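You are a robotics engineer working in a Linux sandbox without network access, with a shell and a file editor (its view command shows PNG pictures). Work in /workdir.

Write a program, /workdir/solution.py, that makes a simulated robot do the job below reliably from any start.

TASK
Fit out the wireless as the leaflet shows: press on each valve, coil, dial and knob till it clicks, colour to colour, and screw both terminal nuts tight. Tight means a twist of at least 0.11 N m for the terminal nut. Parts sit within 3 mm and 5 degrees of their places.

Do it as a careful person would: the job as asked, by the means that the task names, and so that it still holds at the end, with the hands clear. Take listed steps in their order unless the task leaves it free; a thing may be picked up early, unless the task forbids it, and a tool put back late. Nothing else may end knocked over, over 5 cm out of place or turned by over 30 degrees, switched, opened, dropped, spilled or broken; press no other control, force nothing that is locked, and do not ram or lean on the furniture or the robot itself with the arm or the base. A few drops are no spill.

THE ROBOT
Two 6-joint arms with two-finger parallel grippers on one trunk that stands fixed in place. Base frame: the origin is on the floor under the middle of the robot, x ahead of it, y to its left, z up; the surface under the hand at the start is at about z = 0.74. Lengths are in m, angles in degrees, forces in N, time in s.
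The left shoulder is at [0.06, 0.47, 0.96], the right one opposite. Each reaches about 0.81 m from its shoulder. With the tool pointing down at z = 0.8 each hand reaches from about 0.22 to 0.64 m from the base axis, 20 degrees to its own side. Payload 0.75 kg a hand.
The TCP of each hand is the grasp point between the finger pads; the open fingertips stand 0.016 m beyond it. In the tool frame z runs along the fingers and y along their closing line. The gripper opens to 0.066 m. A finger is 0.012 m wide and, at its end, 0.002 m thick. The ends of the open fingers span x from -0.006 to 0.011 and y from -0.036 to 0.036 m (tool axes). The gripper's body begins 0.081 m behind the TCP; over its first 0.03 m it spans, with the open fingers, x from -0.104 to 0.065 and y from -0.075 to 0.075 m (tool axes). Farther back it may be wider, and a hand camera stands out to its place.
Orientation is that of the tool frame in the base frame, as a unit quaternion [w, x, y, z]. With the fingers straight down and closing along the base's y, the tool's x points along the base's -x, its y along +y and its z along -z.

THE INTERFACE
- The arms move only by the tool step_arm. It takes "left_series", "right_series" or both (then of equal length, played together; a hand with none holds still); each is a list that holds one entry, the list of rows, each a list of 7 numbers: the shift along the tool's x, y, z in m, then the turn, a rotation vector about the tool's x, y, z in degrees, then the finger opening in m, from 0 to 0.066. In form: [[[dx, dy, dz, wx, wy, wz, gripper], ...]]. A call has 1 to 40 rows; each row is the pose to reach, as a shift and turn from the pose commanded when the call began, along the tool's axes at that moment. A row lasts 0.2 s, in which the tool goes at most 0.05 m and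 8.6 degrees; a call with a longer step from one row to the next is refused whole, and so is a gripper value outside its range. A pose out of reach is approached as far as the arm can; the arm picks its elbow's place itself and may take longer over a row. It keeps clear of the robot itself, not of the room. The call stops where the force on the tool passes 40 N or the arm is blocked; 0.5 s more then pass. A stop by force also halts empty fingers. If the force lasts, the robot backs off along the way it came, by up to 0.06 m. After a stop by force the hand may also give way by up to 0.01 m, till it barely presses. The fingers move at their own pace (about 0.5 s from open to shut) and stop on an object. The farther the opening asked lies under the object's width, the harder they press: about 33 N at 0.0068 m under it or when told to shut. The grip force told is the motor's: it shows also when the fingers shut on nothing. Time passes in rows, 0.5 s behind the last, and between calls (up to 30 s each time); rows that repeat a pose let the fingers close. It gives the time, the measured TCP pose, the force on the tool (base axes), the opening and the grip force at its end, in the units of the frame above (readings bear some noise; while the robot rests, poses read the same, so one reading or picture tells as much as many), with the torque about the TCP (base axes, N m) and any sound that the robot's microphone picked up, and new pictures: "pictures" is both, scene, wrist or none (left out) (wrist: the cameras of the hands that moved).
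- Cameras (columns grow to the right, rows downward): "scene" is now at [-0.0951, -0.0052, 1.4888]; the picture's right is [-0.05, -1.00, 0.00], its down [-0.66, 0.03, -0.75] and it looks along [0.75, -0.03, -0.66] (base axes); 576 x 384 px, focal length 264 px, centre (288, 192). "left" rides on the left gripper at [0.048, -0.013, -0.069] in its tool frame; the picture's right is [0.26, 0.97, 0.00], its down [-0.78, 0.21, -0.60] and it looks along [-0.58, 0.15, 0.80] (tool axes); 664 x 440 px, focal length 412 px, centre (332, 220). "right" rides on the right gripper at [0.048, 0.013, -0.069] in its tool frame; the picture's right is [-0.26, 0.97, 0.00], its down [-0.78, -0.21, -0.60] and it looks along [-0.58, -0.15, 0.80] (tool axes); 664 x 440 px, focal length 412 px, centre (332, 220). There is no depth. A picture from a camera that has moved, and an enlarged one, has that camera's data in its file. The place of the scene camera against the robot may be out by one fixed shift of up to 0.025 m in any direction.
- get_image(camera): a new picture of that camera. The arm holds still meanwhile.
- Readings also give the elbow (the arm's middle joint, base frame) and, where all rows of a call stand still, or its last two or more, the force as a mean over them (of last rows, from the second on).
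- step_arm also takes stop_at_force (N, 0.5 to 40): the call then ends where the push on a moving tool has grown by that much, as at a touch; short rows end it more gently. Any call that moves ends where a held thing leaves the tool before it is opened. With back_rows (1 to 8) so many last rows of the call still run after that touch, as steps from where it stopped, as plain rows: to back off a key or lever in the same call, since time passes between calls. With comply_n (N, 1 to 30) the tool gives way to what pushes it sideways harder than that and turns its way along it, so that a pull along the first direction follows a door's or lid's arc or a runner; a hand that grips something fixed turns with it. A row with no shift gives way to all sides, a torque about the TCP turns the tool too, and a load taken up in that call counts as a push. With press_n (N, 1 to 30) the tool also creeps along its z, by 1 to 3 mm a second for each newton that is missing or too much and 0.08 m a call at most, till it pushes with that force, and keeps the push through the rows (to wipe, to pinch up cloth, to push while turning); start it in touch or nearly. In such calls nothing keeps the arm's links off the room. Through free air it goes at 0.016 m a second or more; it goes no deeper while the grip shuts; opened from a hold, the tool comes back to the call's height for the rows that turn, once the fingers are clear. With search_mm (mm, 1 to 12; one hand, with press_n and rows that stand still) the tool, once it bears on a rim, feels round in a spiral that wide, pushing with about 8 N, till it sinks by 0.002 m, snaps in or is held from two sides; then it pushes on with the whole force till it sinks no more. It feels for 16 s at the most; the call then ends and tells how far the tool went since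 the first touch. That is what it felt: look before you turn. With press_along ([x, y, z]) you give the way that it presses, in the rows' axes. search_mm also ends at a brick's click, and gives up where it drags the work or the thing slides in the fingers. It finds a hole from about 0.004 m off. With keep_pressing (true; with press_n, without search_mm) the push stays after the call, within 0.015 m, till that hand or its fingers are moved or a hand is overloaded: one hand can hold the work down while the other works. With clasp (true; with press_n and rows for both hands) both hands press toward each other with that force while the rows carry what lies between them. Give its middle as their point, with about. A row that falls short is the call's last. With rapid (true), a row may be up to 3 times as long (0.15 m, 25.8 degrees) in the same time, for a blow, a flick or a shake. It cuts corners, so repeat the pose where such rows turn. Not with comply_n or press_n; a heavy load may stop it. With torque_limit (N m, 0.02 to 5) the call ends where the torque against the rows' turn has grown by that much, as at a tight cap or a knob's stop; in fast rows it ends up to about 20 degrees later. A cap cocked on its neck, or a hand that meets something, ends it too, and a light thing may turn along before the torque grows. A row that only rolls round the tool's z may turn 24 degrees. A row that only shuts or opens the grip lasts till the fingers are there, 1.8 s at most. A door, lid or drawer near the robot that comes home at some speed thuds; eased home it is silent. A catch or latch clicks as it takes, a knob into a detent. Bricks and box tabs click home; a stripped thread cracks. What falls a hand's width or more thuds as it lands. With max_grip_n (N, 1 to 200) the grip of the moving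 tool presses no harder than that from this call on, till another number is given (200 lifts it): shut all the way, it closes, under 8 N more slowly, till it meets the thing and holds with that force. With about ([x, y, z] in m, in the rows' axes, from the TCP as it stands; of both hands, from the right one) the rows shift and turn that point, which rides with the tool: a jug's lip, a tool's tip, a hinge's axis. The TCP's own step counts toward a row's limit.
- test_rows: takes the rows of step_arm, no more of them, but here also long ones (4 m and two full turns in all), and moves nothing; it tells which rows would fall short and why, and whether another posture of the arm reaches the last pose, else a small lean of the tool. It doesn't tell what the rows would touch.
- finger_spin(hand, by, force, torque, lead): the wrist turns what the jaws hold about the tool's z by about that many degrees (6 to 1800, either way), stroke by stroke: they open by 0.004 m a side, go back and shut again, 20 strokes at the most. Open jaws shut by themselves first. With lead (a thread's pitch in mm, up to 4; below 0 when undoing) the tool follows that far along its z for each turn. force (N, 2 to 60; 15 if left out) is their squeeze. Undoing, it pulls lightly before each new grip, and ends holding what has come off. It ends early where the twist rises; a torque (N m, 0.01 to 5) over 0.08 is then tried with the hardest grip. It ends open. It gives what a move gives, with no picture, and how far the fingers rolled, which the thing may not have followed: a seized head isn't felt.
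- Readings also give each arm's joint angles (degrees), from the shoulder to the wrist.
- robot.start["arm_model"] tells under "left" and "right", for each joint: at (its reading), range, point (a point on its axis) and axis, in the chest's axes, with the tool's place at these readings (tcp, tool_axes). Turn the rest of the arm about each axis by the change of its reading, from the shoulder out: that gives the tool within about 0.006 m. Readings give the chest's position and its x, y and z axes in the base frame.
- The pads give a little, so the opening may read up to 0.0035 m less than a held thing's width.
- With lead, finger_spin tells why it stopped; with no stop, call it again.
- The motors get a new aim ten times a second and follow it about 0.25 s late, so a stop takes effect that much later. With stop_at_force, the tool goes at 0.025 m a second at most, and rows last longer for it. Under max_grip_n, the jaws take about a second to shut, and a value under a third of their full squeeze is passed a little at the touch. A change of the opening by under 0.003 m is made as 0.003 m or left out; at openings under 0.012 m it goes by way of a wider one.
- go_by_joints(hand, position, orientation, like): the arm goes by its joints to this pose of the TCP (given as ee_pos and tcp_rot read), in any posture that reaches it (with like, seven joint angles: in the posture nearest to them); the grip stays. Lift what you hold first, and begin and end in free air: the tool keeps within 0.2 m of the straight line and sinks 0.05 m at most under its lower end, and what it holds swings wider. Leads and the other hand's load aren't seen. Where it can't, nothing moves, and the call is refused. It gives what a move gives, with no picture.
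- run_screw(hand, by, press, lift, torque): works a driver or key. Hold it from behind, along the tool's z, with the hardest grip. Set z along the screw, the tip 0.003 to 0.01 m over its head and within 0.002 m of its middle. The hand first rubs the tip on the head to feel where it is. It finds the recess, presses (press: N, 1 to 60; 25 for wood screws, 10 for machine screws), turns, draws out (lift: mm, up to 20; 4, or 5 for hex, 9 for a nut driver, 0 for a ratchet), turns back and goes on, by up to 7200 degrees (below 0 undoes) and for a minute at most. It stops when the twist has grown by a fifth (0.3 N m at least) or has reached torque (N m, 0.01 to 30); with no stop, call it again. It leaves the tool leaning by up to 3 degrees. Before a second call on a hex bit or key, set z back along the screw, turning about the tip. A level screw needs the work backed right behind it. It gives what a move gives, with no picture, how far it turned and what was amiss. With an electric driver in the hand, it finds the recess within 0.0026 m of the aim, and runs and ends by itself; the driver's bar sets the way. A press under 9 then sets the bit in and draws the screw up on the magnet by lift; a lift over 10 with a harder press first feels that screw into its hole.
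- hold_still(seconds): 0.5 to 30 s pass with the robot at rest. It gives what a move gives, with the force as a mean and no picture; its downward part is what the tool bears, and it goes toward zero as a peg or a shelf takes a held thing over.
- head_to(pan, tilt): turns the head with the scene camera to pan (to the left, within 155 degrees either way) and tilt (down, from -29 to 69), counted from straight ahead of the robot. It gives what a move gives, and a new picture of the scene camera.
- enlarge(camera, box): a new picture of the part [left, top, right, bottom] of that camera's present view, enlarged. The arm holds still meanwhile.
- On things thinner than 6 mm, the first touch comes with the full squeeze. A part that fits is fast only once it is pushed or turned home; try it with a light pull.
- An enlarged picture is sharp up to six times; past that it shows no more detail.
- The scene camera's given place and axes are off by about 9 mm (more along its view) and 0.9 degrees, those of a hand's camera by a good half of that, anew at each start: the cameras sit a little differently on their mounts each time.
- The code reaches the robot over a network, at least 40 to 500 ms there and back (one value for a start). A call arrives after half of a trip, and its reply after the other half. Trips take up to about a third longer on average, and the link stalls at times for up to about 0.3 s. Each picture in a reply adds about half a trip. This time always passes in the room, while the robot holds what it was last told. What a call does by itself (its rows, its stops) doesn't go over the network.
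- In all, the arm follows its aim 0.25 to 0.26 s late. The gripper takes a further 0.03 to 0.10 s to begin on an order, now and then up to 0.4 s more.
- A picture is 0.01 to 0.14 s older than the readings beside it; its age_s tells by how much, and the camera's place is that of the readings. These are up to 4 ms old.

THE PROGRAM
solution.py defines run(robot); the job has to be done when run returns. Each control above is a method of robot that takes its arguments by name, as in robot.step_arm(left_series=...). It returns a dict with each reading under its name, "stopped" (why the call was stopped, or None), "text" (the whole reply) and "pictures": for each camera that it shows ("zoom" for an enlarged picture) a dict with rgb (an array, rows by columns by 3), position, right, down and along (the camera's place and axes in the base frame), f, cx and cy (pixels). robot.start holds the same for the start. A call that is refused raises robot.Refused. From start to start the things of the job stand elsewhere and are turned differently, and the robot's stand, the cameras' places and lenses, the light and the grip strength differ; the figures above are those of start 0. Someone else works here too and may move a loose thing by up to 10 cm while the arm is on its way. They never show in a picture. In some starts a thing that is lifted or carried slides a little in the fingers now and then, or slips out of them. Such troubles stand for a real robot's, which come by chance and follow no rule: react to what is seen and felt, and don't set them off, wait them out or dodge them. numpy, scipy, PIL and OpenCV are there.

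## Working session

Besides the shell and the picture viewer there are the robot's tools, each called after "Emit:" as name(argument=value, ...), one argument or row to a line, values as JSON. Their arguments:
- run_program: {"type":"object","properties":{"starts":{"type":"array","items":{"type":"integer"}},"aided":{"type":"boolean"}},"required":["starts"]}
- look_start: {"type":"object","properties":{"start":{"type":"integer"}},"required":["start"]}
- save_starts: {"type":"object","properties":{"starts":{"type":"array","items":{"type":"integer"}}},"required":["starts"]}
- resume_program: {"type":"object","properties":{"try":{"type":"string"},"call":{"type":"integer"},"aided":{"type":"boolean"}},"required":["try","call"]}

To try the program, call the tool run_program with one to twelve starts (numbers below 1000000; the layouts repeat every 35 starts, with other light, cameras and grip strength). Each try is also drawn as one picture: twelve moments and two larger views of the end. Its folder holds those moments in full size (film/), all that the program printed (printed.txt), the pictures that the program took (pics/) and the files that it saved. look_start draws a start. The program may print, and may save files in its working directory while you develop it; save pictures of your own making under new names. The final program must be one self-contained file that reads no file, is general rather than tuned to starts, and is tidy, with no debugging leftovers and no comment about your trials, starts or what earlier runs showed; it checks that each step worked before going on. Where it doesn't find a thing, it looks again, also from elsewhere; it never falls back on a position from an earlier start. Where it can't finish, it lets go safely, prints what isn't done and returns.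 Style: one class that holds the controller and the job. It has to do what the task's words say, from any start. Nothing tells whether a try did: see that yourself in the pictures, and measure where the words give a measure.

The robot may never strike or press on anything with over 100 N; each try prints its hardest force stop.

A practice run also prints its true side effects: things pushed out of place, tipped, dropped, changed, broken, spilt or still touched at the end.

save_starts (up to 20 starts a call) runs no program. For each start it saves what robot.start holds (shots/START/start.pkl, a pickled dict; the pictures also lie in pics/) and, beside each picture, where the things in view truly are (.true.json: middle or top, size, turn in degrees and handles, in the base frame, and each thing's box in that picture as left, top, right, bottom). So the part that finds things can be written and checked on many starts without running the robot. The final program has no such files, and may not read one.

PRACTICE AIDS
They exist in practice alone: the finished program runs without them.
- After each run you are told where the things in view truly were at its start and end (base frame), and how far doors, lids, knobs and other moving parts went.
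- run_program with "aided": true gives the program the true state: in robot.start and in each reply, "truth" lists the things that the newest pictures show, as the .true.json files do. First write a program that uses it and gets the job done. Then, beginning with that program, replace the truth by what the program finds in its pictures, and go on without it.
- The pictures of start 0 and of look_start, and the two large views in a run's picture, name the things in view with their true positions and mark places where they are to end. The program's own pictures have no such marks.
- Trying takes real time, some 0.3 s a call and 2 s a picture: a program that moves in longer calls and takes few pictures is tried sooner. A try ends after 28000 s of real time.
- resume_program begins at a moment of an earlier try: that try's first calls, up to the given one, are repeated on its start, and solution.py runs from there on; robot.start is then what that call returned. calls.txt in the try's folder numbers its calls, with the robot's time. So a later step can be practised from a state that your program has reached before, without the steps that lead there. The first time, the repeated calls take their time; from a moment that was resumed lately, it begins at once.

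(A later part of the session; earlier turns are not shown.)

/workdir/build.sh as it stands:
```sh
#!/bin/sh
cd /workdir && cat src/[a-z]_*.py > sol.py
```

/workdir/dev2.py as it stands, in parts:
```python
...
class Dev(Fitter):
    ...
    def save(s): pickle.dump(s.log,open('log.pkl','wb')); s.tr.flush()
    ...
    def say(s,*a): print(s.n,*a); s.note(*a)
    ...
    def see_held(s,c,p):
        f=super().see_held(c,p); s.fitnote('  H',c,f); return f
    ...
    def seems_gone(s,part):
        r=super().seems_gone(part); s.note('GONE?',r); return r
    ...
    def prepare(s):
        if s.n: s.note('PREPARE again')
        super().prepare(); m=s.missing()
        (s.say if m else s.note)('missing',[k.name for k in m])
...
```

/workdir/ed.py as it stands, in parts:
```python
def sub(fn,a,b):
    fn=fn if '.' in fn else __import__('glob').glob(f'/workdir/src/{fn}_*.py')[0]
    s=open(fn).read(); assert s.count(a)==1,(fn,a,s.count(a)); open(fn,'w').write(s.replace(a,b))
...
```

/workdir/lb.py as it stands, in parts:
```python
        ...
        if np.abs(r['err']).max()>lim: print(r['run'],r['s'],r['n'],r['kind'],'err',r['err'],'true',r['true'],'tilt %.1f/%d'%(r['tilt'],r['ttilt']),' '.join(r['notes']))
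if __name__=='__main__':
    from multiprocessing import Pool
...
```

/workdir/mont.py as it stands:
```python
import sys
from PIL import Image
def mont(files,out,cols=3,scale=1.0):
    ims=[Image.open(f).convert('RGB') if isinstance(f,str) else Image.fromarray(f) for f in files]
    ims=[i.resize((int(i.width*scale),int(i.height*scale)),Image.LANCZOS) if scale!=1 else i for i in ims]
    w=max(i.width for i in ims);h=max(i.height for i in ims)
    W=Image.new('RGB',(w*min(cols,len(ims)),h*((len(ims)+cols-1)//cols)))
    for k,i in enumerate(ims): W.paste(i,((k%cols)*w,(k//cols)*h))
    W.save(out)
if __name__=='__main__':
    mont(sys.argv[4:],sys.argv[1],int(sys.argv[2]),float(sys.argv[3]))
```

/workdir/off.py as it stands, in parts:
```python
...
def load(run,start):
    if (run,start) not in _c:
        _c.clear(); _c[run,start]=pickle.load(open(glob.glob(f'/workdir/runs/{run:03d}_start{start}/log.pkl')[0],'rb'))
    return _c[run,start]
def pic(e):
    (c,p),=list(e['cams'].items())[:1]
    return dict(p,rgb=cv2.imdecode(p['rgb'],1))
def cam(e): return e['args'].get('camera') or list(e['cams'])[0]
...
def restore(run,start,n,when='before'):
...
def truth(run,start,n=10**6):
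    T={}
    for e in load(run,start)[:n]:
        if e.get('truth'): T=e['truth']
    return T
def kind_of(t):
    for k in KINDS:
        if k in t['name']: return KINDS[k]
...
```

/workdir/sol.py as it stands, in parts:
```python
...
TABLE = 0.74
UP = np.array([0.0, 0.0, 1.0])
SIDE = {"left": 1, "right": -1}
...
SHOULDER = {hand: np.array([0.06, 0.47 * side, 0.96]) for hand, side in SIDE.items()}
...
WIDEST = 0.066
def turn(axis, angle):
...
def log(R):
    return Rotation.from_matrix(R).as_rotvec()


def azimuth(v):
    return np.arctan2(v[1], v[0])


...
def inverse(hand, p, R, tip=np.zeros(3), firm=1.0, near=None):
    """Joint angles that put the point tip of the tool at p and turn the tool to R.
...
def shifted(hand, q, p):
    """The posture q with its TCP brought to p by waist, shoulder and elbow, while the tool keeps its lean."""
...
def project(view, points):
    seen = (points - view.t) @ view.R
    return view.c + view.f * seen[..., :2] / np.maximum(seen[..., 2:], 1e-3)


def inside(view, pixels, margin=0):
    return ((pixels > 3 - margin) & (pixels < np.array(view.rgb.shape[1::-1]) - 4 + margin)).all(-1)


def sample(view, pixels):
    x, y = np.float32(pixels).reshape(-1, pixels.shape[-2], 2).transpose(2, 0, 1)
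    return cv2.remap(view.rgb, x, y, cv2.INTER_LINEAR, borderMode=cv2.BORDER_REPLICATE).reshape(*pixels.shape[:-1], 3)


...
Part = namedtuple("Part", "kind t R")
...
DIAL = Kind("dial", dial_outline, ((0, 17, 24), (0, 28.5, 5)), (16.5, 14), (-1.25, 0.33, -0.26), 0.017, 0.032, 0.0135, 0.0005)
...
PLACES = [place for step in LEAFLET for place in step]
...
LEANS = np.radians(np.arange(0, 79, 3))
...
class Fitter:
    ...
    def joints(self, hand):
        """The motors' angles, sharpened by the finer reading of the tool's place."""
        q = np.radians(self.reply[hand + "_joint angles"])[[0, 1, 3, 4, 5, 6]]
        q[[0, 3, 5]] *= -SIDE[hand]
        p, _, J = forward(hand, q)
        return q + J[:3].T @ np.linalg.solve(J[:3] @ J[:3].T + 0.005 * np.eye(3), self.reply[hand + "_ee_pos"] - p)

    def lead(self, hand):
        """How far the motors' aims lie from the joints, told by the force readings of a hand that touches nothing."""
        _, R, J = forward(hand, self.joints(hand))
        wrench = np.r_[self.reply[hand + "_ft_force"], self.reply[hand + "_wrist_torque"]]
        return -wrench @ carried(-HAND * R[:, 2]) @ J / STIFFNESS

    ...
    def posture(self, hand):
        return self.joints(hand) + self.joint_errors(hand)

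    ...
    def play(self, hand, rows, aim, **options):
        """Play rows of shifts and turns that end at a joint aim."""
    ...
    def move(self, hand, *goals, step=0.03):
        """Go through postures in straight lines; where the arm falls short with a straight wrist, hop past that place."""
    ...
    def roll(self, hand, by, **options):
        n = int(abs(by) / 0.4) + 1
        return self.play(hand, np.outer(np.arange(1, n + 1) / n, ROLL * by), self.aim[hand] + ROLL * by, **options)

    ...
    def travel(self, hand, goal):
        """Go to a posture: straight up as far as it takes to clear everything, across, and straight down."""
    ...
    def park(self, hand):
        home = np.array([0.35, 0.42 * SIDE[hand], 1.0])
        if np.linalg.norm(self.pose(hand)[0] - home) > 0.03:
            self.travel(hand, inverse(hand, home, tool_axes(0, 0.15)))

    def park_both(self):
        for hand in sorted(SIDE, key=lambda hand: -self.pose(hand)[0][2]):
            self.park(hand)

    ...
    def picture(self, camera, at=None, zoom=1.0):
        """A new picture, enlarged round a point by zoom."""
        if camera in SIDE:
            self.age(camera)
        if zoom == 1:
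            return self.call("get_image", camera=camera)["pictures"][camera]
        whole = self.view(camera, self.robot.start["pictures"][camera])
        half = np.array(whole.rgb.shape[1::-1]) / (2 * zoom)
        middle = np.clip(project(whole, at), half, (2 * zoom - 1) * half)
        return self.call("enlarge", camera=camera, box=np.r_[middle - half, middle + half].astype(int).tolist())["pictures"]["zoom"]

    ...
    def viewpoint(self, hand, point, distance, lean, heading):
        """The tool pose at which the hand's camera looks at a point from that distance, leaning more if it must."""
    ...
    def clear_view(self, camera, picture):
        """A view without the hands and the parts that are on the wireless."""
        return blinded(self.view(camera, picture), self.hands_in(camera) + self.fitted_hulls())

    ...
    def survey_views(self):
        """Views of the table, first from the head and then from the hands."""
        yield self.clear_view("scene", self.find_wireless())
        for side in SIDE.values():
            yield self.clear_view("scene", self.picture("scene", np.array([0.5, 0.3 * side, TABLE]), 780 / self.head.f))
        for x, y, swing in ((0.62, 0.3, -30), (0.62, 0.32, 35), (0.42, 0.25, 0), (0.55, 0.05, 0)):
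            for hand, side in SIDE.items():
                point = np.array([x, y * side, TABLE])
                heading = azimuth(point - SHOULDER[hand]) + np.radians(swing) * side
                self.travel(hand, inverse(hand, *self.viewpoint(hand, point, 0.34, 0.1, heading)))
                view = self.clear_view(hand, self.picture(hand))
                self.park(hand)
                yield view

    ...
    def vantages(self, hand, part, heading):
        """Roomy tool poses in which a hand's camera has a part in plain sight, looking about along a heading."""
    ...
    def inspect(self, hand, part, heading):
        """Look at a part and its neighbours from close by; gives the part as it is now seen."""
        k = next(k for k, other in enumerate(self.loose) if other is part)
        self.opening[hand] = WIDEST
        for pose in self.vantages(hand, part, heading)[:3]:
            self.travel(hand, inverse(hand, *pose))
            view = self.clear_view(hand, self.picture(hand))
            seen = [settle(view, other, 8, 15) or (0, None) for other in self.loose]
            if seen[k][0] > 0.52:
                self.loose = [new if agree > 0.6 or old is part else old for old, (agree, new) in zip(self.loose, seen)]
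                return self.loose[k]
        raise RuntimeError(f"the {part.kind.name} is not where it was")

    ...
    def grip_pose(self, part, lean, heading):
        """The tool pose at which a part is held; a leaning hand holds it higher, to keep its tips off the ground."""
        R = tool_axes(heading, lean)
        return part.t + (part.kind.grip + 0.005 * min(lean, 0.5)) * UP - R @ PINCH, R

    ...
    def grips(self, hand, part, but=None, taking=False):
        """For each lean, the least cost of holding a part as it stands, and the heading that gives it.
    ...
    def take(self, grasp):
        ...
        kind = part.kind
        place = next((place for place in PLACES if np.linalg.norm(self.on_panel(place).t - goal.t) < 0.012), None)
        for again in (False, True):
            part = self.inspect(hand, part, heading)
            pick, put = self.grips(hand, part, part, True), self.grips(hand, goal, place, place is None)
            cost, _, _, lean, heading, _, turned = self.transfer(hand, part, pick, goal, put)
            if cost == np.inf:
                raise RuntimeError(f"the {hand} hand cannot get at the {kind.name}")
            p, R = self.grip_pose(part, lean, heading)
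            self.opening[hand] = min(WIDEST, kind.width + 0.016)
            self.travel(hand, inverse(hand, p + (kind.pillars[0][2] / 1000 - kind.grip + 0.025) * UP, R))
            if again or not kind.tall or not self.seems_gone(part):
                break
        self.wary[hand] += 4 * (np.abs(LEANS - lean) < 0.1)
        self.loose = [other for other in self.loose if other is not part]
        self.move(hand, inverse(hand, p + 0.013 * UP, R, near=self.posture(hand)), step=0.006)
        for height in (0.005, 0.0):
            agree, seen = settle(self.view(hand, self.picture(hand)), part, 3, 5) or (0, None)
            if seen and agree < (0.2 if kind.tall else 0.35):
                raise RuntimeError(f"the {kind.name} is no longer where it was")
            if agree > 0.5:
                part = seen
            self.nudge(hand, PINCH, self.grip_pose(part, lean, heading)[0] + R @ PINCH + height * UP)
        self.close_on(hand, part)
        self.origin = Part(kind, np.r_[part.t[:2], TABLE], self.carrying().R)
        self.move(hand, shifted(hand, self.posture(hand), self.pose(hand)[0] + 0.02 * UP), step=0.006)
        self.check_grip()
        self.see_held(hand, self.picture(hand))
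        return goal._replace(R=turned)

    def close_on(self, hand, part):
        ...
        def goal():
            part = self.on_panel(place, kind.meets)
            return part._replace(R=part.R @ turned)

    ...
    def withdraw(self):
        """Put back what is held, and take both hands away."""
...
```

View /workdir/v/a.png

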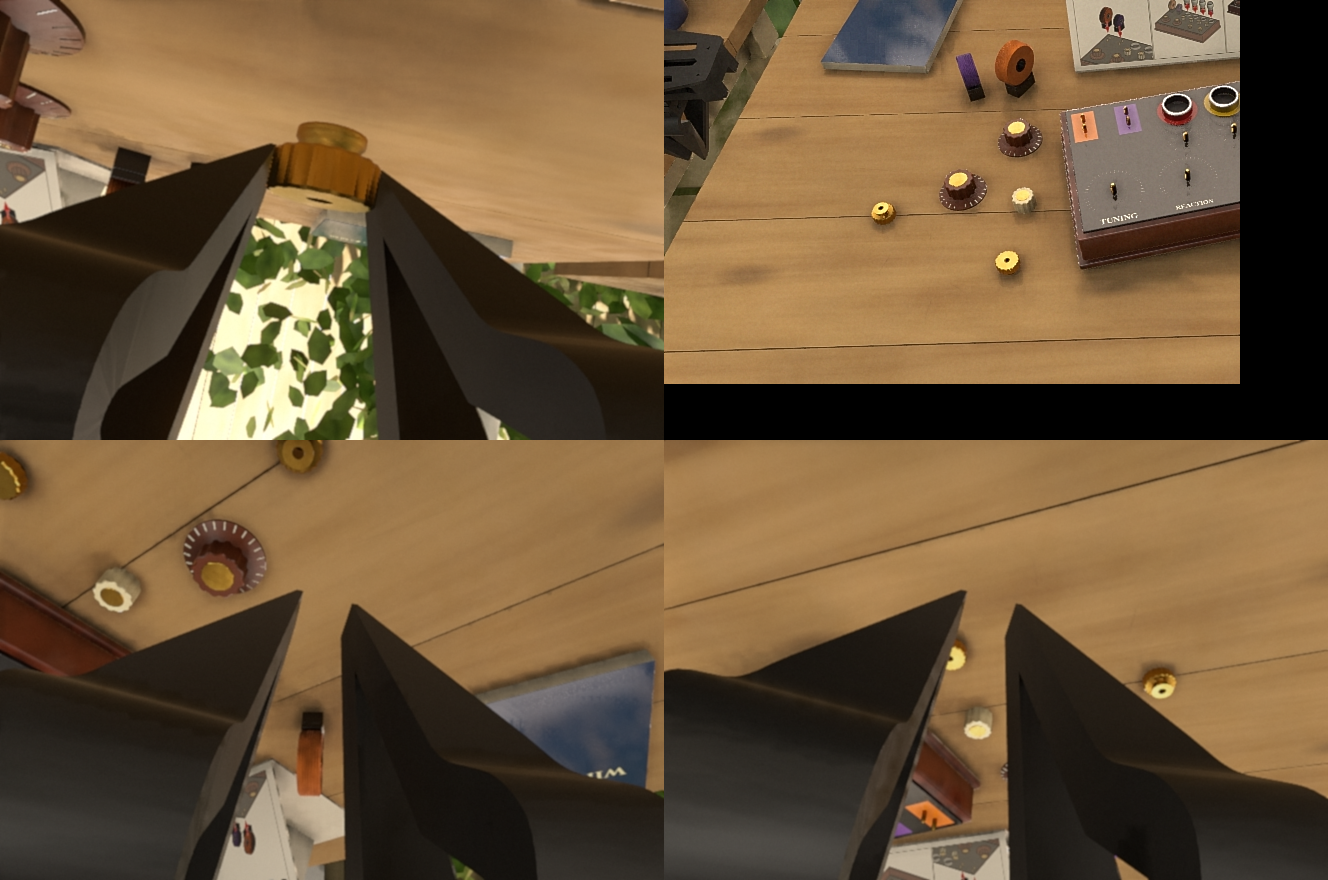

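```bash
cd /workdir; cat ed.py
python - <<'E'
from ed import *
sub('h','''            p, R = self.grip_pose(part, lean, heading)
            self.opening[hand] = min(WIDEST, kind.width + 0.016)
            self.travel(hand, inverse(hand, p + (kind.pillars[0][2] / 1000 - kind.grip + 0.025) * UP, R))
            if again or not kind.tall or not self.seems_gone(part):
                break
        self.wary[hand] += 4 * (np.abs(LEANS - lean) < 0.1)
        self.loose = [other for other in self.loose if other is not part]
''','''            self.reach_for(hand, part, lean, heading)
            if again or not kind.tall or not self.seems_gone(part):
                break
        self.wary[hand] += 4 * (np.abs(LEANS - lean) < 0.1)
        self.pick_up(hand, part, lean, heading)
        return goal._replace(R=turned)

    def reach_for(self, hand, part, lean, heading):
        """Bring the open hand over a part."""
        (p, R), kind = self.grip_pose(part, lean, heading), part.kind
        self.opening[hand] = min(WIDEST, kind.width + 0.016)
        self.travel(hand, inverse(hand, p + (kind.pillars[0][2] / 1000 - kind.grip + 0.025) * UP, R))

    def pick_up(self, hand, part, lean, heading):
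        """Lower the hand round the part under it, by sight, and lift that."""
        (p, R), kind = self.grip_pose(part, lean, heading), part.kind
        self.loose = [other for other in self.loose if other is not part]
''')
sub('h','''        self.see_held(hand, self.picture(hand))
        return goal._replace(R=turned)
''','''        self.see_held(hand, self.picture(hand))
''')
sub('f','''                self.travel(hand, inverse(hand, *self.viewpoint(hand, point, 0.34, 0.1, heading)))
''','''                self.opening[hand] = WIDEST
                self.travel(hand, inverse(hand, *self.viewpoint(hand, point, 0.34, 0.1, heading)))
''')
E
./build.sh
cat > drop.py <<'E'
from dev2 import *
class Drop(Dev):
    junk=()
    def pillars(s,but=None):
        rows=super().pillars(but)
        ex=[[*t['centre'][:2],0.045 if ('valve' in t['name'] or 'coil' in t['name']) else 0.02,TABLE,t['foot_top_z'][1]] for t in s.truth if any(k.kind.name in t['name'] for k in PLACES) and t['tilt']>5 and t['centre'][2]<0.79]
        return np.vstack([rows,np.array(ex).reshape(-1,5)])
    def toss(s,part,rng,wild):
        picks={h:s.grips(h,part,part,True) for h in SIDE}; hand=min(SIDE,key=lambda h:picks[h][0].min())
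        k=picks[hand][0].argmin()
        if picks[hand][0][k]>200: s.say('skip',part.kind.name); return
        part=s.inspect(hand,part,picks[hand][1][k]); c,hd=s.grips(hand,part,part,True); k=c.argmin()
        s.reach_for(hand,part,LEANS[k],hd[k]); s.pick_up(hand,part,LEANS[k],hd[k])
        p,R=s.pose(hand); q=shifted(hand,s.posture(hand),p+[-0.02,0,rng.uniform(0.09,0.11)])
        s.move(hand,q)
        if wild: s.roll(hand,rng.choice([-1,1])*rng.uniform(0.6,2.6))
        p,R=s.pose(hand); v=R.T@np.r_[rng.normal(0,0.012,2),0.015]
        s.opening[hand]=WIDEST; s.holder=None
        s.play(hand,[np.r_[v*k,0,0,0] for k in (1,2,3)],inverse(hand,p+R@v*3,R,near=s.aim[hand]))
        s.aim[hand]=s.joints(hand)+s.lead(hand)
        s.move(hand,shifted(hand,s.posture(hand),s.pose(hand)[0]+0.05*UP)); s.park(hand)
    def run(s):
        s.prepare(); rng=np.random.default_rng(int(s.robot.start['left_ee_pos'][0]*1e4))
        order=[(p.kind,p.t) for p in sorted(s.loose,key=lambda p:-p.t[0])]
        for kind,t in order:
            part=min((p for p in s.loose if p.kind is kind),key=lambda p:np.linalg.norm(p.t-t))
            try: s.toss(part,rng,rng.random()<0.5)
            except RuntimeError as e:
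                s.say('fail',e)
                try: s.withdraw()
                except RuntimeError as e: s.say('fail2',e)
        s.park_both(); s.say('VIEWS')
        for v in s.survey_views(): pass
        s.say('CLOSE')
        for t in list(s.truth):
            kind=next((k.kind for k in PLACES if k.kind.name in t['name']),None)
            if kind and t['tilt']>5 and t['centre'][2]>0.74:
                part=Part(kind,np.r_[t['centre'][:2],TABLE],turn(2,0)); hand='left' if part.t[1]>0 else 'right'
                try:
                    for pose in s.vantages(hand,part._replace(kind=DIAL),azimuth(part.t-SHOULDER[hand]))[:2]:
                        s.travel(hand,inverse(hand,*pose)); s.picture(hand)
                except RuntimeError as e: s.say('fail3',e)
                s.park(hand)
        for t in s.truth:
            if any(k.kind.name in t['name'] for k in PLACES): s.say(t['name'],t['centre'],t['tilt'],t['yaw'])
        s.save()
E
cat > solution.py <<'E'
import sys; sys.path.insert(0,'/workdir')
from drop import *
def run(robot): Drop(robot).run()
E
python - <<'E'
import pickle
L=pickle.load(open('/workdir/runs/036_start75/log.pkl','rb'))
for t in L[50]['truth']: print({k:v for k,v in t.items() if k!='box'})
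E
```

```text
def sub(fn,a,b):
    fn=fn if '.' in fn else __import__('glob').glob(f'/workdir/src/{fn}_*.py')[0]
    s=open(fn).read(); assert s.count(a)==1,(fn,a,s.count(a)); open(fn,'w').write(s.replace(a,b))
def method(fn,name,new):
    """replace a whole def (method or function) by new text"""
    import re
    fn=__import__('glob').glob(f'/workdir/src/{fn}_*.py')[0]; s=open(fn).read()
    m=re.search(r'^( *)def '+name+r'\(',s,re.M); ind=m.group(1)
    e=re.search(r'\n\n+(?= {0,%d}\S)'%len(ind),s[m.start():]); end=m.start()+e.start() if e else len(s.rstrip('\n'))
    open(fn,'w').write(s[:m.start()]+new.strip('\n')+s[end:] if new.strip() else s[:m.start()]+s[end:].lstrip('\n'))
{'name': 'valve wireless', 'centre': [0.521, -0.01, 0.776], 'size': [0.36, 0.21, 0.073], 'yaw': -78.0, 'tilt': 0, 'foot_top_z': [0.74, 0.813]}
{'name': 'red valve', 'centre': [0.594, -0.354, 0.784], 'size': [0.039, 0.037, 0.088], 'yaw': -98.0, 'tilt': 0, 'foot_top_z': [0.74, 0.828]}
{'name': 'yellow valve', 'centre': [0.626, -0.257, 0.784], 'size': [0.039, 0.037, 0.088], 'yaw': -84.0, 'tilt': 0, 'foot_top_z': [0.74, 0.828]}
{'name': 'green valve', 'centre': [0.542, -0.272, 0.784], 'size': [0.039, 0.037, 0.088], 'yaw': -90.0, 'tilt': 0, 'foot_top_z': [0.74, 0.828]}
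{'name': 'blue valve', 'centre': [0.704, -0.357, 0.784], 'size': [0.039, 0.037, 0.088], 'yaw': -58.0, 'tilt': 0, 'foot_top_z': [0.74, 0.828]}
{'name': 'orange coil', 'centre': [0.683, 0.252, 0.777], 'size': [0.02, 0.058, 0.074], 'yaw': -121.0, 'tilt': 0, 'foot_top_z': [0.74, 0.814]}
{'name': 'purple coil', 'centre': [0.678, 0.314, 0.77], 'size': [0.02, 0.044, 0.06], 'yaw': -67.0, 'tilt': 0, 'foot_top_z': [0.74, 0.8]}
{'name': 'large brown dial', 'centre': [0.584, 0.239, 0.752], 'size': [0.056, 0.056, 0.024], 'yaw': -82.0, 'tilt': 0, 'foot_top_z': [0.74, 0.764]}
{'name': 'large brown dial', 'centre': [0.501, 0.296, 0.752], 'size': [0.056, 0.056, 0.024], 'yaw': -71.0, 'tilt': 0, 'foot_top_z': [0.74, 0.764]}
{'name': 'small cream knob', 'centre': [0.461, -0.244, 0.749], 'size': [0.026, 0.026, 0.019], 'yaw': -93.0, 'tilt': 0, 'foot_top_z': [0.74, 0.759]}
{'name': 'small cream knob', 'centre': [0.388, -0.293, 0.749], 'size': [0.026, 0.026, 0.019], 'yaw': -70.0, 'tilt': 0, 'foot_top_z': [0.74, 0.759]}
{'name': 'small cream knob', 'centre': [0.493, -0.342, 0.749], 'size': [0.026, 0.026, 0.019], 'yaw': -118.0, 'tilt': 0, 'foot_top_z': [0.74, 0.759]}
{'name': 'small cream knob', 'centre': [0.478, 0.218, 0.749], 'size': [0.026, 0.026, 0.019], 'yaw': -77.0, 'tilt': 0, 'foot_top_z': [0.74, 0.759]}
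{'name': 'terminal nut', 'centre': [0.39, 0.223, 0.748], 'size': [0.026, 0.026, 0.016], 'yaw': -112.0, 'tilt': 0, 'foot_top_z': [0.74, 0.756]}
{'name': 'terminal nut', 'centre': [0.468, 0.381, 0.748], 'size': [0.026, 0.026, 0.016], 'yaw': -173.0, 'tilt': 180, 'foot_top_z': [0.74, 0.756]}
```

Emit:
run_program(
  starts=[0,1,2,3,4,5,6,7],
  aided=true,
)

```text
start 0: the program ran to its end; ended at 414 s after 295 calls; force stops 0; side effects: none; picture: runs/037_start0/film.png
truly, at the start (base frame, m): valve wireless middle [0.607, -0.024, 0.776], turned -101.0 degrees; red valve middle [0.58, -0.381, 0.784], turned -117.0 degrees; yellow valve middle [0.651, -0.31, 0.784], turned -99.0 degrees; green valve middle [0.545, -0.313, 0.784], turned -96.0 degrees; blue valve middle [0.641, -0.389, 0.784], turned -86.0 degrees; orange coil middle [0.734, 0.227, 0.777], turned -100.0 degrees; purple coil middle [0.65, 0.253, 0.77], turned -106.0 degrees; large brown dial middle [0.545, 0.237, 0.752], turned -60.0 degrees; large brown dial middle [0.568, 0.374, 0.752], turned -85.0 degrees; small cream knob middle [0.362, -0.176, 0.749], turned -101.0 degrees; small cream knob middle [0.412, -0.246, 0.749], turned -96.0 degrees; small cream knob middle [0.481, -0.311, 0.749], turned -79.0 degrees; small cream knob middle [0.386, 0.116, 0.749], turned -111.0 degrees; terminal nut middle [0.414, 0.213, 0.748], turned -51.0 degrees; terminal nut middle [0.344, 0.253, 0.748], turned -58.0 degrees
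truly, at the end (base frame, m): 
43 heard thud
58 heard thud
73 heard thud
89 heard thud
105 heard thud
121 heard thud
136 heard thud
151 heard thud
167 heard thud
182 heard thud
198 heard thud
215 heard thud
231 heard thud
246 heard thud
248 VIEWS
275 CLOSE
295 red valve [0.594, -0.408, 0.757] 87 50.0
295 yellow valve [0.658, -0.354, 0.757] 87 11.0
295 green valve [0.573, -0.287, 0.757] 87 -31.0
295 blue valve [0.612, -0.358, 0.757] 87 29.0
295 orange coil [0.711, 0.226, 0.777] 0 -94.0
295 purple coil [0.63, 0.251, 0.77] 0 -106.0
295 large brown dial [0.534, 0.23, 0.752] 0 -61.0
295 large brown dial [0.554, 0.376, 0.752] 0 -84.0
295 small cream knob [0.342, -0.172, 0.749] 0 -99.0
295 small cream knob [0.396, -0.246, 0.749] 0 -1.0
295 small cream knob [0.419, -0.303, 0.749] 0 7.0
295 small cream knob [0.37, 0.114, 0.749] 0 155.0
295 terminal nut [0.393, 0.21, 0.748] 0 -53.0
295 terminal nut [0.324, 0.249, 0.86] 0 -60.0

start 1: the program ran to its end; ended at 394 s after 274 calls; force stops 0; side effects: none; picture: runs/037_start1/film.png
truly, at the start (base frame, m): valve wireless middle [0.598, -0.036, 0.776], turned -106.0 degrees; red valve middle [0.597, -0.34, 0.784], turned -91.0 degrees; yellow valve middle [0.707, -0.282, 0.784], turned -97.0 degrees; green valve middle [0.561, -0.282, 0.784], turned -82.0 degrees; blue valve middle [0.673, -0.376, 0.784], turned -70.0 degrees; orange coil middle [0.677, 0.222, 0.777], turned -114.0 degrees; purple coil middle [0.628, 0.284, 0.77], turned -109.0 degrees; large brown dial middle [0.554, 0.212, 0.752], turned -93.0 degrees; large brown dial middle [0.499, 0.342, 0.752], turned -93.0 degrees; small cream knob middle [0.369, -0.211, 0.749], turned -99.0 degrees; small cream knob middle [0.414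, -0.273, 0.749], turned -82.0 degrees; small cream knob middle [0.429, -0.328, 0.749], turned -79.0 degrees; small cream knob middle [0.338, 0.189, 0.749], turned -98.0 degrees; terminal nut middle [0.379, 0.144, 0.748], turned -103.0 degrees; terminal nut middle [0.375, 0.245, 0.748], turned -78.0 degrees
truly, at the end (base frame, m): valve wireless middle [0.598, -0.036, 0.776], turned -106.0 degrees; red valve middle [0.537, -0.351, 0.757], turned 81.0 degrees; yellow valve middle [0.736, -0.352, 0.757], turned -140.0 degrees; green valve middle [0.536, -0.244, 0.757], turned -128.0 degrees; blue valve middle [0.645, -0.386, 0.757], turned -53.0 degrees; orange coil middle [0.592, 0.182, 0.75], turned -28.0 degrees; purple coil middle [0.607, 0.282, 0.77], turned -109.0 degrees; large brown dial middle [0.456, 0.202, 0.752], turned -93.0 degrees; large brown dial middle [0.483, 0.347, 0.752], turned 163.0 degrees; small cream knob middle [0.352, -0.211, 0.749], turned -97.0 degrees; small cream knob middle [0.387, -0.287, 0.749], turned -41.0 degrees; small cream knob middle [0.413, -0.327, 0.749], turned -78.0 degrees; small cream knob middle [0.236, 0.14, 0.749], turned 58.0 degrees; terminal nut middle [0.359, 0.141, 0.748], turned -30.0 degrees; terminal nut middle [0.39, 0.324, 0.748], turned -85.0 degrees
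56 heard thud
72 heard thud
88 heard thud
104 heard thud
112 fail the red valve is not where it was
120 fail the green valve is not where it was
122 skip dial
136 heard thud
152 heard thud
167 heard thud
183 heard thud
190 fail the terminal nut is no longer where it was
205 heard thud
220 heard thud
222 VIEWS
249 CLOSE
274 red valve [0.537, -0.351, 0.757] 87 81.0
274 yellow valve [0.736, -0.352, 0.757] 87 -140.0
274 green valve [0.536, -0.244, 0.757] 87 -128.0
274 blue valve [0.645, -0.386, 0.757] 87 -53.0
274 orange coil [0.592, 0.182, 0.75] 90 -28.0
274 purple coil [0.607, 0.282, 0.77] 0 -109.0
274 large brown dial [0.456, 0.202, 0.752] 0 -93.0
274 large brown dial [0.483, 0.347, 0.752] 0 163.0
274 small cream knob [0.352, -0.211, 0.749] 0 -97.0
274 small cream knob [0.387, -0.287, 0.749] 0 -41.0
274 small cream knob [0.413, -0.327, 0.749] 0 -78.0
274 small cream knob [0.236, 0.14, 0.749] 0 58.0
274 terminal nut [0.359, 0.141, 0.748] 0 -30.0
274 terminal nut [0.39, 0.324, 0.748] 0 -85.0

start 2: the program ran to its end; ended at 426 s after 290 calls; force stops 0; side effects: none; picture: runs/037_start2/film.png
truly, at the start (base frame, m): valve wireless middle [0.513, -0.037, 0.776], turned -104.0 degrees; red valve middle [0.544, -0.372, 0.784], turned -76.0 degrees; yellow valve middle [0.632, -0.304, 0.784], turned -58.0 degrees; green valve middle [0.539, -0.287, 0.784], turned -93.0 degrees; blue valve middle [0.629, -0.383, 0.784], turned -95.0 degrees; orange coil middle [0.641, 0.216, 0.777], turned -119.0 degrees; purple coil middle [0.666, 0.337, 0.77], turned -127.0 degrees; large brown dial middle [0.563, 0.219, 0.752], turned -89.0 degrees; large brown dial middle [0.577, 0.302, 0.752], turned -63.0 degrees; small cream knob middle [0.417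, -0.287, 0.749], turned -81.0 degrees; small cream knob middle [0.413, -0.339, 0.749], turned -68.0 degrees; small cream knob middle [0.428, -0.403, 0.749], turned -127.0 degrees; small cream knob middle [0.498, 0.236, 0.749], turned -128.0 degrees; terminal nut middle [0.385, 0.262, 0.748], turned -115.0 degrees; terminal nut middle [0.468, 0.363, 0.748], turned -122.0 degrees
truly, at the end (base frame, m): valve wireless middle [0.513, -0.037, 0.776], turned -104.0 degrees; red valve middle [0.451, -0.396, 0.757], turned 140.0 degrees; yellow valve middle [0.591, -0.305, 0.757], turned -56.0 degrees; green valve middle [0.531, -0.252, 0.757], turned 98.0 degrees; blue valve middle [0.617, -0.352, 0.757], turned 5.0 degrees; orange coil middle [0.624, 0.264, 0.75], turned 179.0 degrees; purple coil middle [0.491, 0.269, 0.75], turned -172.0 degrees; large brown dial middle [0.538, 0.208, 0.752], turned 155.0 degrees; large brown dial middle [0.606, 0.317, 0.752], turned -87.0 degrees; small cream knob middle [0.331, -0.277, 0.749], turned 77.0 degrees; small cream knob middle [0.415, -0.348, 0.753], turned -146.0 degrees; small cream knob middle [0.415, -0.395, 0.749], turned -120.0 degrees; small cream knob middle [0.47, 0.228, 0.749], turned -138.0 degrees; terminal nut middle [0.362, 0.263, 0.748], turned -107.0 degrees; terminal nut middle [0.45, 0.365, 0.748], turned 149.0 degrees
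44 heard thud
60 heard thud
76 heard thud
93 heard thud
124 heard thud
140 heard thud
155 heard thud
157 skip knob
171 heard thud
173 skip knob
186 heard thud
201 heard thud
216 heard thud
218 VIEWS
245 CLOSE
290 red valve [0.451, -0.396, 0.757] 87 140.0
290 yellow valve [0.591, -0.305, 0.757] 87 -56.0
290 green valve [0.531, -0.252, 0.757] 87 98.0
290 blue valve [0.617, -0.352, 0.757] 87 5.0
290 orange coil [0.624, 0.264, 0.75] 90 179.0
290 purple coil [0.491, 0.269, 0.75] 90 -172.0
290 large brown dial [0.538, 0.208, 0.752] 0 155.0
290 large brown dial [0.606, 0.317, 0.752] 180 -87.0
290 small cream knob [0.331, -0.277, 0.749] 180 77.0
290 small cream knob [0.415, -0.348, 0.753] 87 -146.0
290 small cream knob [0.415, -0.395, 0.749] 0 -120.0
290 small cream knob [0.47, 0.228, 0.749] 0 -138.0
290 terminal nut [0.362, 0.263, 0.748] 0 -107.0
290 terminal nut [0.45, 0.365, 0.748] 0 149.0

start 3: the program ran to its end; ended at 396 s after 260 calls; force stops 0; side effects: none; picture: runs/037_start3/film.png
truly, at the start (base frame, m): valve wireless middle [0.582, -0.006, 0.776], turned -87.0 degrees; red valve middle [0.589, -0.353, 0.784], turned -89.0 degrees; yellow valve middle [0.652, -0.296, 0.784], turned -105.0 degrees; green valve middle [0.553, -0.288, 0.784], turned -66.0 degrees; blue valve middle [0.571, -0.415, 0.784], turned -91.0 degrees; orange coil middle [0.657, 0.227, 0.777], turned -64.0 degrees; purple coil middle [0.623, 0.325, 0.77], turned -113.0 degrees; large brown dial middle [0.56, 0.243, 0.752], turned -108.0 degrees; large brown dial middle [0.51, 0.371, 0.752], turned -120.0 degrees; small cream knob middle [0.364, -0.176, 0.749], turned -108.0 degrees; small cream knob middle [0.494, -0.292, 0.749], turned -112.0 degrees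; small cream knob middle [0.417, -0.398, 0.749], turned -72.0 degrees; small cream knob middle [0.328, 0.106, 0.749], turned -87.0 degrees; terminal nut middle [0.399, 0.217, 0.748], turned -87.0 degrees; terminal nut middle [0.36, 0.265, 0.748], turned -101.0 degrees
truly, at the end (base frame, m): valve wireless middle [0.582, -0.006, 0.776], turned -87.0 degrees; red valve middle [0.572, -0.329, 0.757], turned -37.0 degrees; yellow valve middle [0.656, -0.373, 0.757], turned -1.0 degrees; green valve middle [0.501, -0.266, 0.757], turned -135.0 degrees; blue valve middle [0.558, -0.464, 0.757], turned -25.0 degrees; orange coil middle [0.572, 0.288, 0.752], turned -110.0 degrees; purple coil middle [0.646, 0.39, 0.75], turned 47.0 degrees; large brown dial middle [0.559, 0.241, 0.752], turned -107.0 degrees; large brown dial middle [0.496, 0.373, 0.752], turned 131.0 degrees; small cream knob middle [0.198, 0.025, 0.752], turned -73.0 degrees; small cream knob middle [0.49, -0.295, 0.749], turned -112.0 degrees; small cream knob middle [0.323, -0.385, 0.749], turned -9.0 degrees; small cream knob middle [0.311, 0.103, 0.749], turned -173.0 degrees; terminal nut middle [0.378, 0.218, 0.748], turned -88.0 degrees; terminal nut middle [0.341, 0.263, 0.748], turned -103.0 degrees
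44 heard thud
59 heard thud
67 fail the purple coil is not where it was
91 fail the blue valve is not where it was
94 skip dial
100 fail the green valve is not where it was
116 heard thud
119 skip knob
133 heard thud
148 heard thud
163 heard thud
178 heard thud
194 heard thud
197 VIEWS
224 CLOSE
260 red valve [0.572, -0.329, 0.757] 87 -37.0
260 yellow valve [0.656, -0.373, 0.757] 87 -1.0
260 green valve [0.501, -0.266, 0.757] 87 -135.0
260 blue valve [0.558, -0.464, 0.757] 87 -25.0
260 orange coil [0.572, 0.288, 0.752] 91 -110.0
260 purple coil [0.646, 0.39, 0.75] 90 47.0
260 large brown dial [0.559, 0.241, 0.752] 0 -107.0
260 large brown dial [0.496, 0.373, 0.752] 0 131.0
260 small cream knob [0.198, 0.025, 0.752] 87 -73.0
260 small cream knob [0.49, -0.295, 0.749] 0 -112.0
260 small cream knob [0.323, -0.385, 0.749] 0 -9.0
260 small cream knob [0.311, 0.103, 0.749] 0 -173.0
260 terminal nut [0.378, 0.218, 0.748] 0 -88.0
260 terminal nut [0.341, 0.263, 0.748] 0 -103.0

start 4: the program ran to its end; ended at 407 s after 295 calls; force stops 0; side effects: none; picture: runs/037_start4/film.png
truly, at the start (base frame, m): valve wireless middle [0.552, -0.029, 0.776], turned -80.0 degrees; red valve middle [0.538, -0.356, 0.784], turned -93.0 degrees; yellow valve middle [0.723, -0.299, 0.784], turned -80.0 degrees; green valve middle [0.567, -0.295, 0.784], turned -75.0 degrees; blue valve middle [0.633, -0.421, 0.784], turned -64.0 degrees; orange coil middle [0.651, 0.223, 0.777], turned -124.0 degrees; purple coil middle [0.72, 0.325, 0.77], turned -58.0 degrees; large brown dial middle [0.538, 0.225, 0.752], turned -86.0 degrees; large brown dial middle [0.581, 0.357, 0.752], turned -90.0 degrees; small cream knob middle [0.37, -0.252, 0.749], turned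 -76.0 degrees; small cream knob middle [0.421, -0.272, 0.749], turned -59.0 degrees; small cream knob middle [0.392, -0.413, 0.749], turned -124.0 degrees; small cream knob middle [0.383, 0.148, 0.749], turned -103.0 degrees; terminal nut middle [0.474, 0.295, 0.748], turned -90.0 degrees; terminal nut middle [0.337, 0.232, 0.748], turned -95.0 degrees
truly, at the end (base frame, m): valve wireless middle [0.552, -0.029, 0.776], turned -80.0 degrees; red valve middle [0.519, -0.354, 0.784], turned -57.0 degrees; yellow valve middle [0.717, -0.242, 0.757], turned -35.0 degrees; green valve middle [0.544, -0.292, 0.784], turned -74.0 degrees; blue valve middle [0.631, -0.486, 0.757], turned 39.0 degrees; orange coil middle [0.491, 0.301, 0.759], turned -150.0 degrees; purple coil middle [0.865, 0.318, 0.75], turned -103.0 degrees; large brown dial middle [0.514, 0.252, 0.756], turned 36.0 degrees; large brown dial middle [0.504, 0.344, 0.755], turned 59.0 degrees; small cream knob middle [0.405, -0.242, 0.749], turned -16.0 degrees; small cream knob middle [0.341, -0.315, 0.752], turned -61.0 degrees; small cream knob middle [0.372, -0.411, 0.749], turned -123.0 degrees; small cream knob middle [0.359, 0.148, 0.749], turned -107.0 degrees; terminal nut middle [0.455, 0.288, 0.748], turned -4.0 degrees; terminal nut middle [0.315, 0.231, 0.748], turned -97.0 degrees
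43 heard thud
75 heard thud
91 heard thud
107 heard thud
123 heard thud
139 heard thud
155 heard thud
157 skip terminal nut
170 heard thud
185 heard thud
200 heard thud
216 heard thud
231 heard thud
233 VIEWS
260 CLOSE
295 red valve [0.519, -0.354, 0.784] 0 -57.0
295 yellow valve [0.717, -0.242, 0.757] 87 -35.0
295 green valve [0.544, -0.292, 0.784] 0 -74.0
295 blue valve [0.631, -0.486, 0.757] 87 39.0
295 orange coil [0.491, 0.301, 0.759] 101 -150.0
295 purple coil [0.865, 0.318, 0.75] 90 -103.0
295 large brown dial [0.514, 0.252, 0.756] 164 36.0
295 large brown dial [0.504, 0.344, 0.755] 170 59.0
295 small cream knob [0.405, -0.242, 0.749] 0 -16.0
295 small cream knob [0.341, -0.315, 0.752] 87 -61.0
295 small cream knob [0.372, -0.411, 0.749] 0 -123.0
295 small cream knob [0.359, 0.148, 0.749] 0 -107.0
295 terminal nut [0.455, 0.288, 0.748] 0 -4.0
295 terminal nut [0.315, 0.231, 0.748] 0 -97.0

start 5: the program ran to its end; ended at 448 s after 275 calls; force stops 0; side effects: none; picture: runs/037_start5/film.png
truly, at the start (base frame, m): valve wireless middle [0.521, -0.01, 0.776], turned -78.0 degrees; red valve middle [0.594, -0.354, 0.784], turned -98.0 degrees; yellow valve middle [0.626, -0.257, 0.784], turned -84.0 degrees; green valve middle [0.542, -0.272, 0.784], turned -90.0 degrees; blue valve middle [0.704, -0.357, 0.784], turned -58.0 degrees; orange coil middle [0.683, 0.252, 0.777], turned -121.0 degrees; purple coil middle [0.678, 0.314, 0.77], turned -67.0 degrees; large brown dial middle [0.584, 0.239, 0.752], turned -82.0 degrees; large brown dial middle [0.501, 0.296, 0.752], turned -71.0 degrees; small cream knob middle [0.461, -0.244, 0.749], turned -93.0 degrees; small cream knob middle [0.388, -0.293, 0.749], turned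 -70.0 degrees; small cream knob middle [0.493, -0.342, 0.749], turned -118.0 degrees; small cream knob middle [0.478, 0.218, 0.749], turned -77.0 degrees; terminal nut middle [0.39, 0.223, 0.748], turned -112.0 degrees; terminal nut middle [0.506, 0.393, 0.748], turned -64.0 degrees
truly, at the end (base frame, m): 
44 heard thud
59 heard thud
74 heard thud
90 heard thud
98 fail the red valve is not where it was
113 heard thud
128 heard thud
135 fail the terminal nut is no longer where it was
151 heard thud
153 skip knob
166 heard thud
182 heard thud
199 heard thud
215 heard thud
218 VIEWS
245 CLOSE
275 red valve [0.575, -0.421, 0.757] 87 173.0
275 yellow valve [0.616, -0.284, 0.757] 87 -156.0
275 green valve [0.463, -0.33, 0.757] 87 -55.0
275 blue valve [0.694, -0.37, 0.784] 0 10.0
275 orange coil [0.661, 0.253, 0.777] 0 -123.0
275 purple coil [0.779, 0.364, 0.766] 117 -36.0
275 large brown dial [0.584, 0.25, 0.752] 0 -83.0
275 large brown dial [0.482, 0.294, 0.752] 0 -144.0
275 small cream knob [0.443, -0.241, 0.749] 0 7.0
275 small cream knob [0.388, -0.293, 0.749] 0 -70.0
275 small cream knob [0.496, -0.348, 0.749] 0 -119.0
275 small cream knob [0.446, 0.212, 0.753] 87 -43.0
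275 terminal nut [0.368, 0.221, 0.87] 10 -54.0
275 terminal nut [0.602, 0.418, 0.748] 0 -62.0

start 6: the program ran to its end; ended at 493 s after 317 calls; force stops 0; side effects: none; picture: runs/037_start6/film.png
truly, at the start (base frame, m): valve wireless middle [0.57, -0.022, 0.776], turned -74.0 degrees; red valve middle [0.59, -0.407, 0.784], turned -79.0 degrees; yellow valve middle [0.704, -0.267, 0.784], turned -54.0 degrees; green valve middle [0.569, -0.326, 0.784], turned -107.0 degrees; blue valve middle [0.648, -0.343, 0.784], turned -76.0 degrees; orange coil middle [0.709, 0.248, 0.777], turned -86.0 degrees; purple coil middle [0.619, 0.35, 0.77], turned -89.0 degrees; large brown dial middle [0.537, 0.245, 0.752], turned -73.0 degrees; large brown dial middle [0.489, 0.363, 0.752], turned -107.0 degrees; small cream knob middle [0.369, -0.174, 0.749], turned -95.0 degrees; small cream knob middle [0.512, -0.301, 0.749], turned -97.0 degrees; small cream knob middle [0.42, -0.314, 0.749], turned -129.0 degrees; small cream knob middle [0.433, 0.214, 0.749], turned -98.0 degrees; terminal nut middle [0.347, 0.21, 0.748], turned -91.0 degrees; terminal nut middle [0.33, 0.322, 0.748], turned -84.0 degrees
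truly, at the end (base frame, m): valve wireless middle [0.57, -0.022, 0.776], turned -74.0 degrees; red valve middle [0.557, -0.458, 0.757], turned -8.0 degrees; yellow valve middle [0.651, -0.246, 0.757], turned -146.0 degrees; green valve middle [0.614, -0.324, 0.757], turned -107.0 degrees; blue valve middle [0.685, -0.42, 0.757], turned 60.0 degrees; orange coil middle [0.904, 0.327, 0.75], turned -161.0 degrees; purple coil middle [0.607, 0.412, 0.75], turned 91.0 degrees; large brown dial middle [0.47, 0.236, 0.76], turned 8.0 degrees; large brown dial middle [0.469, 0.364, 0.752], turned -108.0 degrees; small cream knob middle [0.35, -0.176, 0.749], turned -93.0 degrees; small cream knob middle [0.503, -0.224, 0.753], turned -6.0 degrees; small cream knob middle [0.405, -0.314, 0.749], turned -3.0 degrees; small cream knob middle [0.411, 0.212, 0.749], turned -41.0 degrees; terminal nut middle [0.327, 0.206, 0.748], turned -31.0 degrees; terminal nut middle [0.354, 0.385, 0.748], turned 39.0 degrees
43 heard thud
58 heard thud
74 heard thud
89 heard thud
104 heard thud
120 heard thud
137 heard thud
154 heard thud
169 heard thud
185 heard thud
201 heard thud
217 heard thud
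233 heard thud
247 STOP ['move', 'send'] stopped in row 4 (left hand): the held thing left the tool; the commanded pose is now the measured one
247 heard thud
247 fail the terminal nut has slipped out
250 VIEWS
277 CLOSE
317 red valve [0.557, -0.458, 0.757] 87 -8.0
317 yellow valve [0.651, -0.246, 0.757] 87 -146.0
317 green valve [0.614, -0.324, 0.757] 87 -107.0
317 blue valve [0.685, -0.42, 0.757] 87 60.0
317 orange coil [0.904, 0.327, 0.75] 90 -161.0
317 purple coil [0.607, 0.412, 0.75] 90 91.0
317 large brown dial [0.47, 0.236, 0.76] 118 8.0
317 large brown dial [0.469, 0.364, 0.752] 0 -108.0
317 small cream knob [0.35, -0.176, 0.749] 0 -93.0
317 small cream knob [0.503, -0.224, 0.753] 87 -6.0
317 small cream knob [0.405, -0.314, 0.749] 0 -3.0
317 small cream knob [0.411, 0.212, 0.749] 0 -41.0
317 terminal nut [0.327, 0.206, 0.748] 0 -31.0
317 terminal nut [0.354, 0.385, 0.748] 180 39.0

start 7: the program ran to its end; ended at 370 s after 289 calls; force stops 0; side effects: none; picture: runs/037_start7/film.png
truly, at the start (base frame, m): valve wireless middle [0.593, -0.031, 0.776], turned -78.0 degrees; red valve middle [0.57, -0.41, 0.784], turned -108.0 degrees; yellow valve middle [0.657, -0.313, 0.784], turned -97.0 degrees; green valve middle [0.585, -0.304, 0.784], turned -119.0 degrees; blue valve middle [0.772, -0.367, 0.784], turned -101.0 degrees; orange coil middle [0.706, 0.232, 0.777], turned -52.0 degrees; purple coil middle [0.622, 0.276, 0.77], turned -84.0 degrees; large brown dial middle [0.554, 0.222, 0.752], turned -95.0 degrees; large brown dial middle [0.611, 0.354, 0.752], turned -94.0 degrees; small cream knob middle [0.411, -0.277, 0.749], turned -112.0 degrees; small cream knob middle [0.506, -0.283, 0.749], turned -99.0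 degrees; small cream knob middle [0.501, -0.379, 0.749], turned -52.0 degrees; small cream knob middle [0.396, 0.203, 0.749], turned -125.0 degrees; terminal nut middle [0.4, 0.303, 0.748], turned -60.0 degrees; terminal nut middle [0.444, 0.372, 0.748], turned -90.0 degrees
truly, at the end (base frame, m): valve wireless middle [0.593, -0.031, 0.776], turned -78.0 degrees; red valve middle [0.576, -0.458, 0.757], turned -157.0 degrees; yellow valve middle [0.641, -0.336, 0.757], turned 110.0 degrees; green valve middle [0.575, -0.368, 0.757], turned 166.0 degrees; blue valve middle [0.723, -0.352, 0.757], turned -147.0 degrees; orange coil middle [0.69, 0.342, 0.75], turned -136.0 degrees; purple coil middle [0.595, 0.319, 0.752], turned -114.0 degrees; large brown dial middle [0.537, 0.212, 0.752], turned -45.0 degrees; large brown dial middle [0.614, 0.364, 0.752], turned -99.0 degrees; small cream knob middle [0.392, -0.278, 0.749], turned -135.0 degrees; small cream knob middle [0.451, -0.262, 0.752], turned -122.0 degrees; small cream knob middle [0.499, -0.395, 0.749], turned 44.0 degrees; small cream knob middle [0.374, 0.202, 0.749], turned -127.0 degrees; terminal nut middle [0.378, 0.3, 0.748], turned -62.0 degrees; terminal nut middle [0.419, 0.372, 0.748], turned -91.0 degrees
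44 heard thud
60 heard thud
77 heard thud
93 heard thud
95 skip dial
108 heard thud
116 fail the red valve is not where it was
132 heard thud
148 heard thud
164 heard thud
180 heard thud
195 heard thud
210 heard thud
225 heard thud
227 VIEWS
254 CLOSE
289 red valve [0.576, -0.458, 0.757] 87 -157.0
289 yellow valve [0.641, -0.336, 0.757] 87 110.0
289 green valve [0.575, -0.368, 0.757] 87 166.0
289 blue valve [0.723, -0.352, 0.757] 87 -147.0
289 orange coil [0.69, 0.342, 0.75] 90 -136.0
289 purple coil [0.595, 0.319, 0.752] 87 -114.0
289 large brown dial [0.537, 0.212, 0.752] 0 -45.0
289 large brown dial [0.614, 0.364, 0.752] 0 -99.0
289 small cream knob [0.392, -0.278, 0.749] 0 -135.0
289 small cream knob [0.451, -0.262, 0.752] 87 -122.0
289 small cream knob [0.499, -0.395, 0.749] 0 44.0
289 small cream knob [0.374, 0.202, 0.749] 0 -127.0
289 terminal nut [0.378, 0.3, 0.748] 0 -62.0
289 terminal nut [0.419, 0.372, 0.748] 0 -91.0
```

```bash
cd /workdir; cat > fd.py <<'E'
from off import *
def final(start):
    L=load(37,start); return [t for t in truth(37,start) if kind_of(t)]
def views(start):
    """(n, camera, phase, fitter, view) after the drops"""
    L=load(37,start); n0=max(e['n'] for e in L if 'toss' in e['by'] or 'pick_up' in e['by'] or 'inspect' in e['by'])
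    for e in L[n0:]:
        if e['cams'] and e['name'] in('enlarge','get_image'):
            f=restore(37,start,e['n']); c=cam(e)
            yield e['n'],c,'survey' if 'survey_views' in e['by'] else 'close',f,f.clear_view(c,pic(e))
if __name__=='__main__':
    import sys
    ims=[]
    for st in range(8):
        T=[t for t in final(st) if t['tilt']>5 and sys.argv[1] in t['name'] and t['centre'][2]<0.79]
        V=list(views(st))
        for t in T:
            c=np.array(t['centre']); row=[]
            cand=[(v.f/np.linalg.norm(v.t-c),ph,cm,v) for n,cm,ph,f,v in V if inside(v,project(v,c),-25) and np.isfinite(sample(v,project(v,c[None]))).all()]
            sel=sorted([x for x in cand if x[2]=='scene'],key=lambda x:-x[0])[:1]+sorted([x for x in cand if x[2]!='scene' and x[1]=='survey'],key=lambda x:-x[0])[:1]+sorted([x for x in cand if x[1]=='close'],key=lambda x:-x[0])[:2]
            for sc,ph,cm,v in sel:
                w=int(sc*float(sys.argv[2])); im=cv2.getRectSubPix(np.nan_to_num(v.rgb),(w,w),tuple(map(float,project(v,c))))
                im=cv2.resize((255*(im.clip(0,255)/255)**0.75).astype(np.uint8),(160,160),interpolation=cv2.INTER_CUBIC); cv2.putText(im,'%d %d'%(st,t['tilt']),(2,12),0,0.4,(255,255,255)); row.append(im)
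            ims+=row+[np.zeros((160,160,3),np.uint8)]*(4-len(row))
    mont(ims[:56],'v/a.png',8)
E
python fd.py ' ' 0.07 >/dev/null 2>&1; sed -i 's/sys.argv\[1\] in t\[.name.\]/any(k in t["name"] for k in sys.argv[1].split(","))/' fd.py; python fd.py knob,nut,dial 0.075
```

```text
(no output)
```

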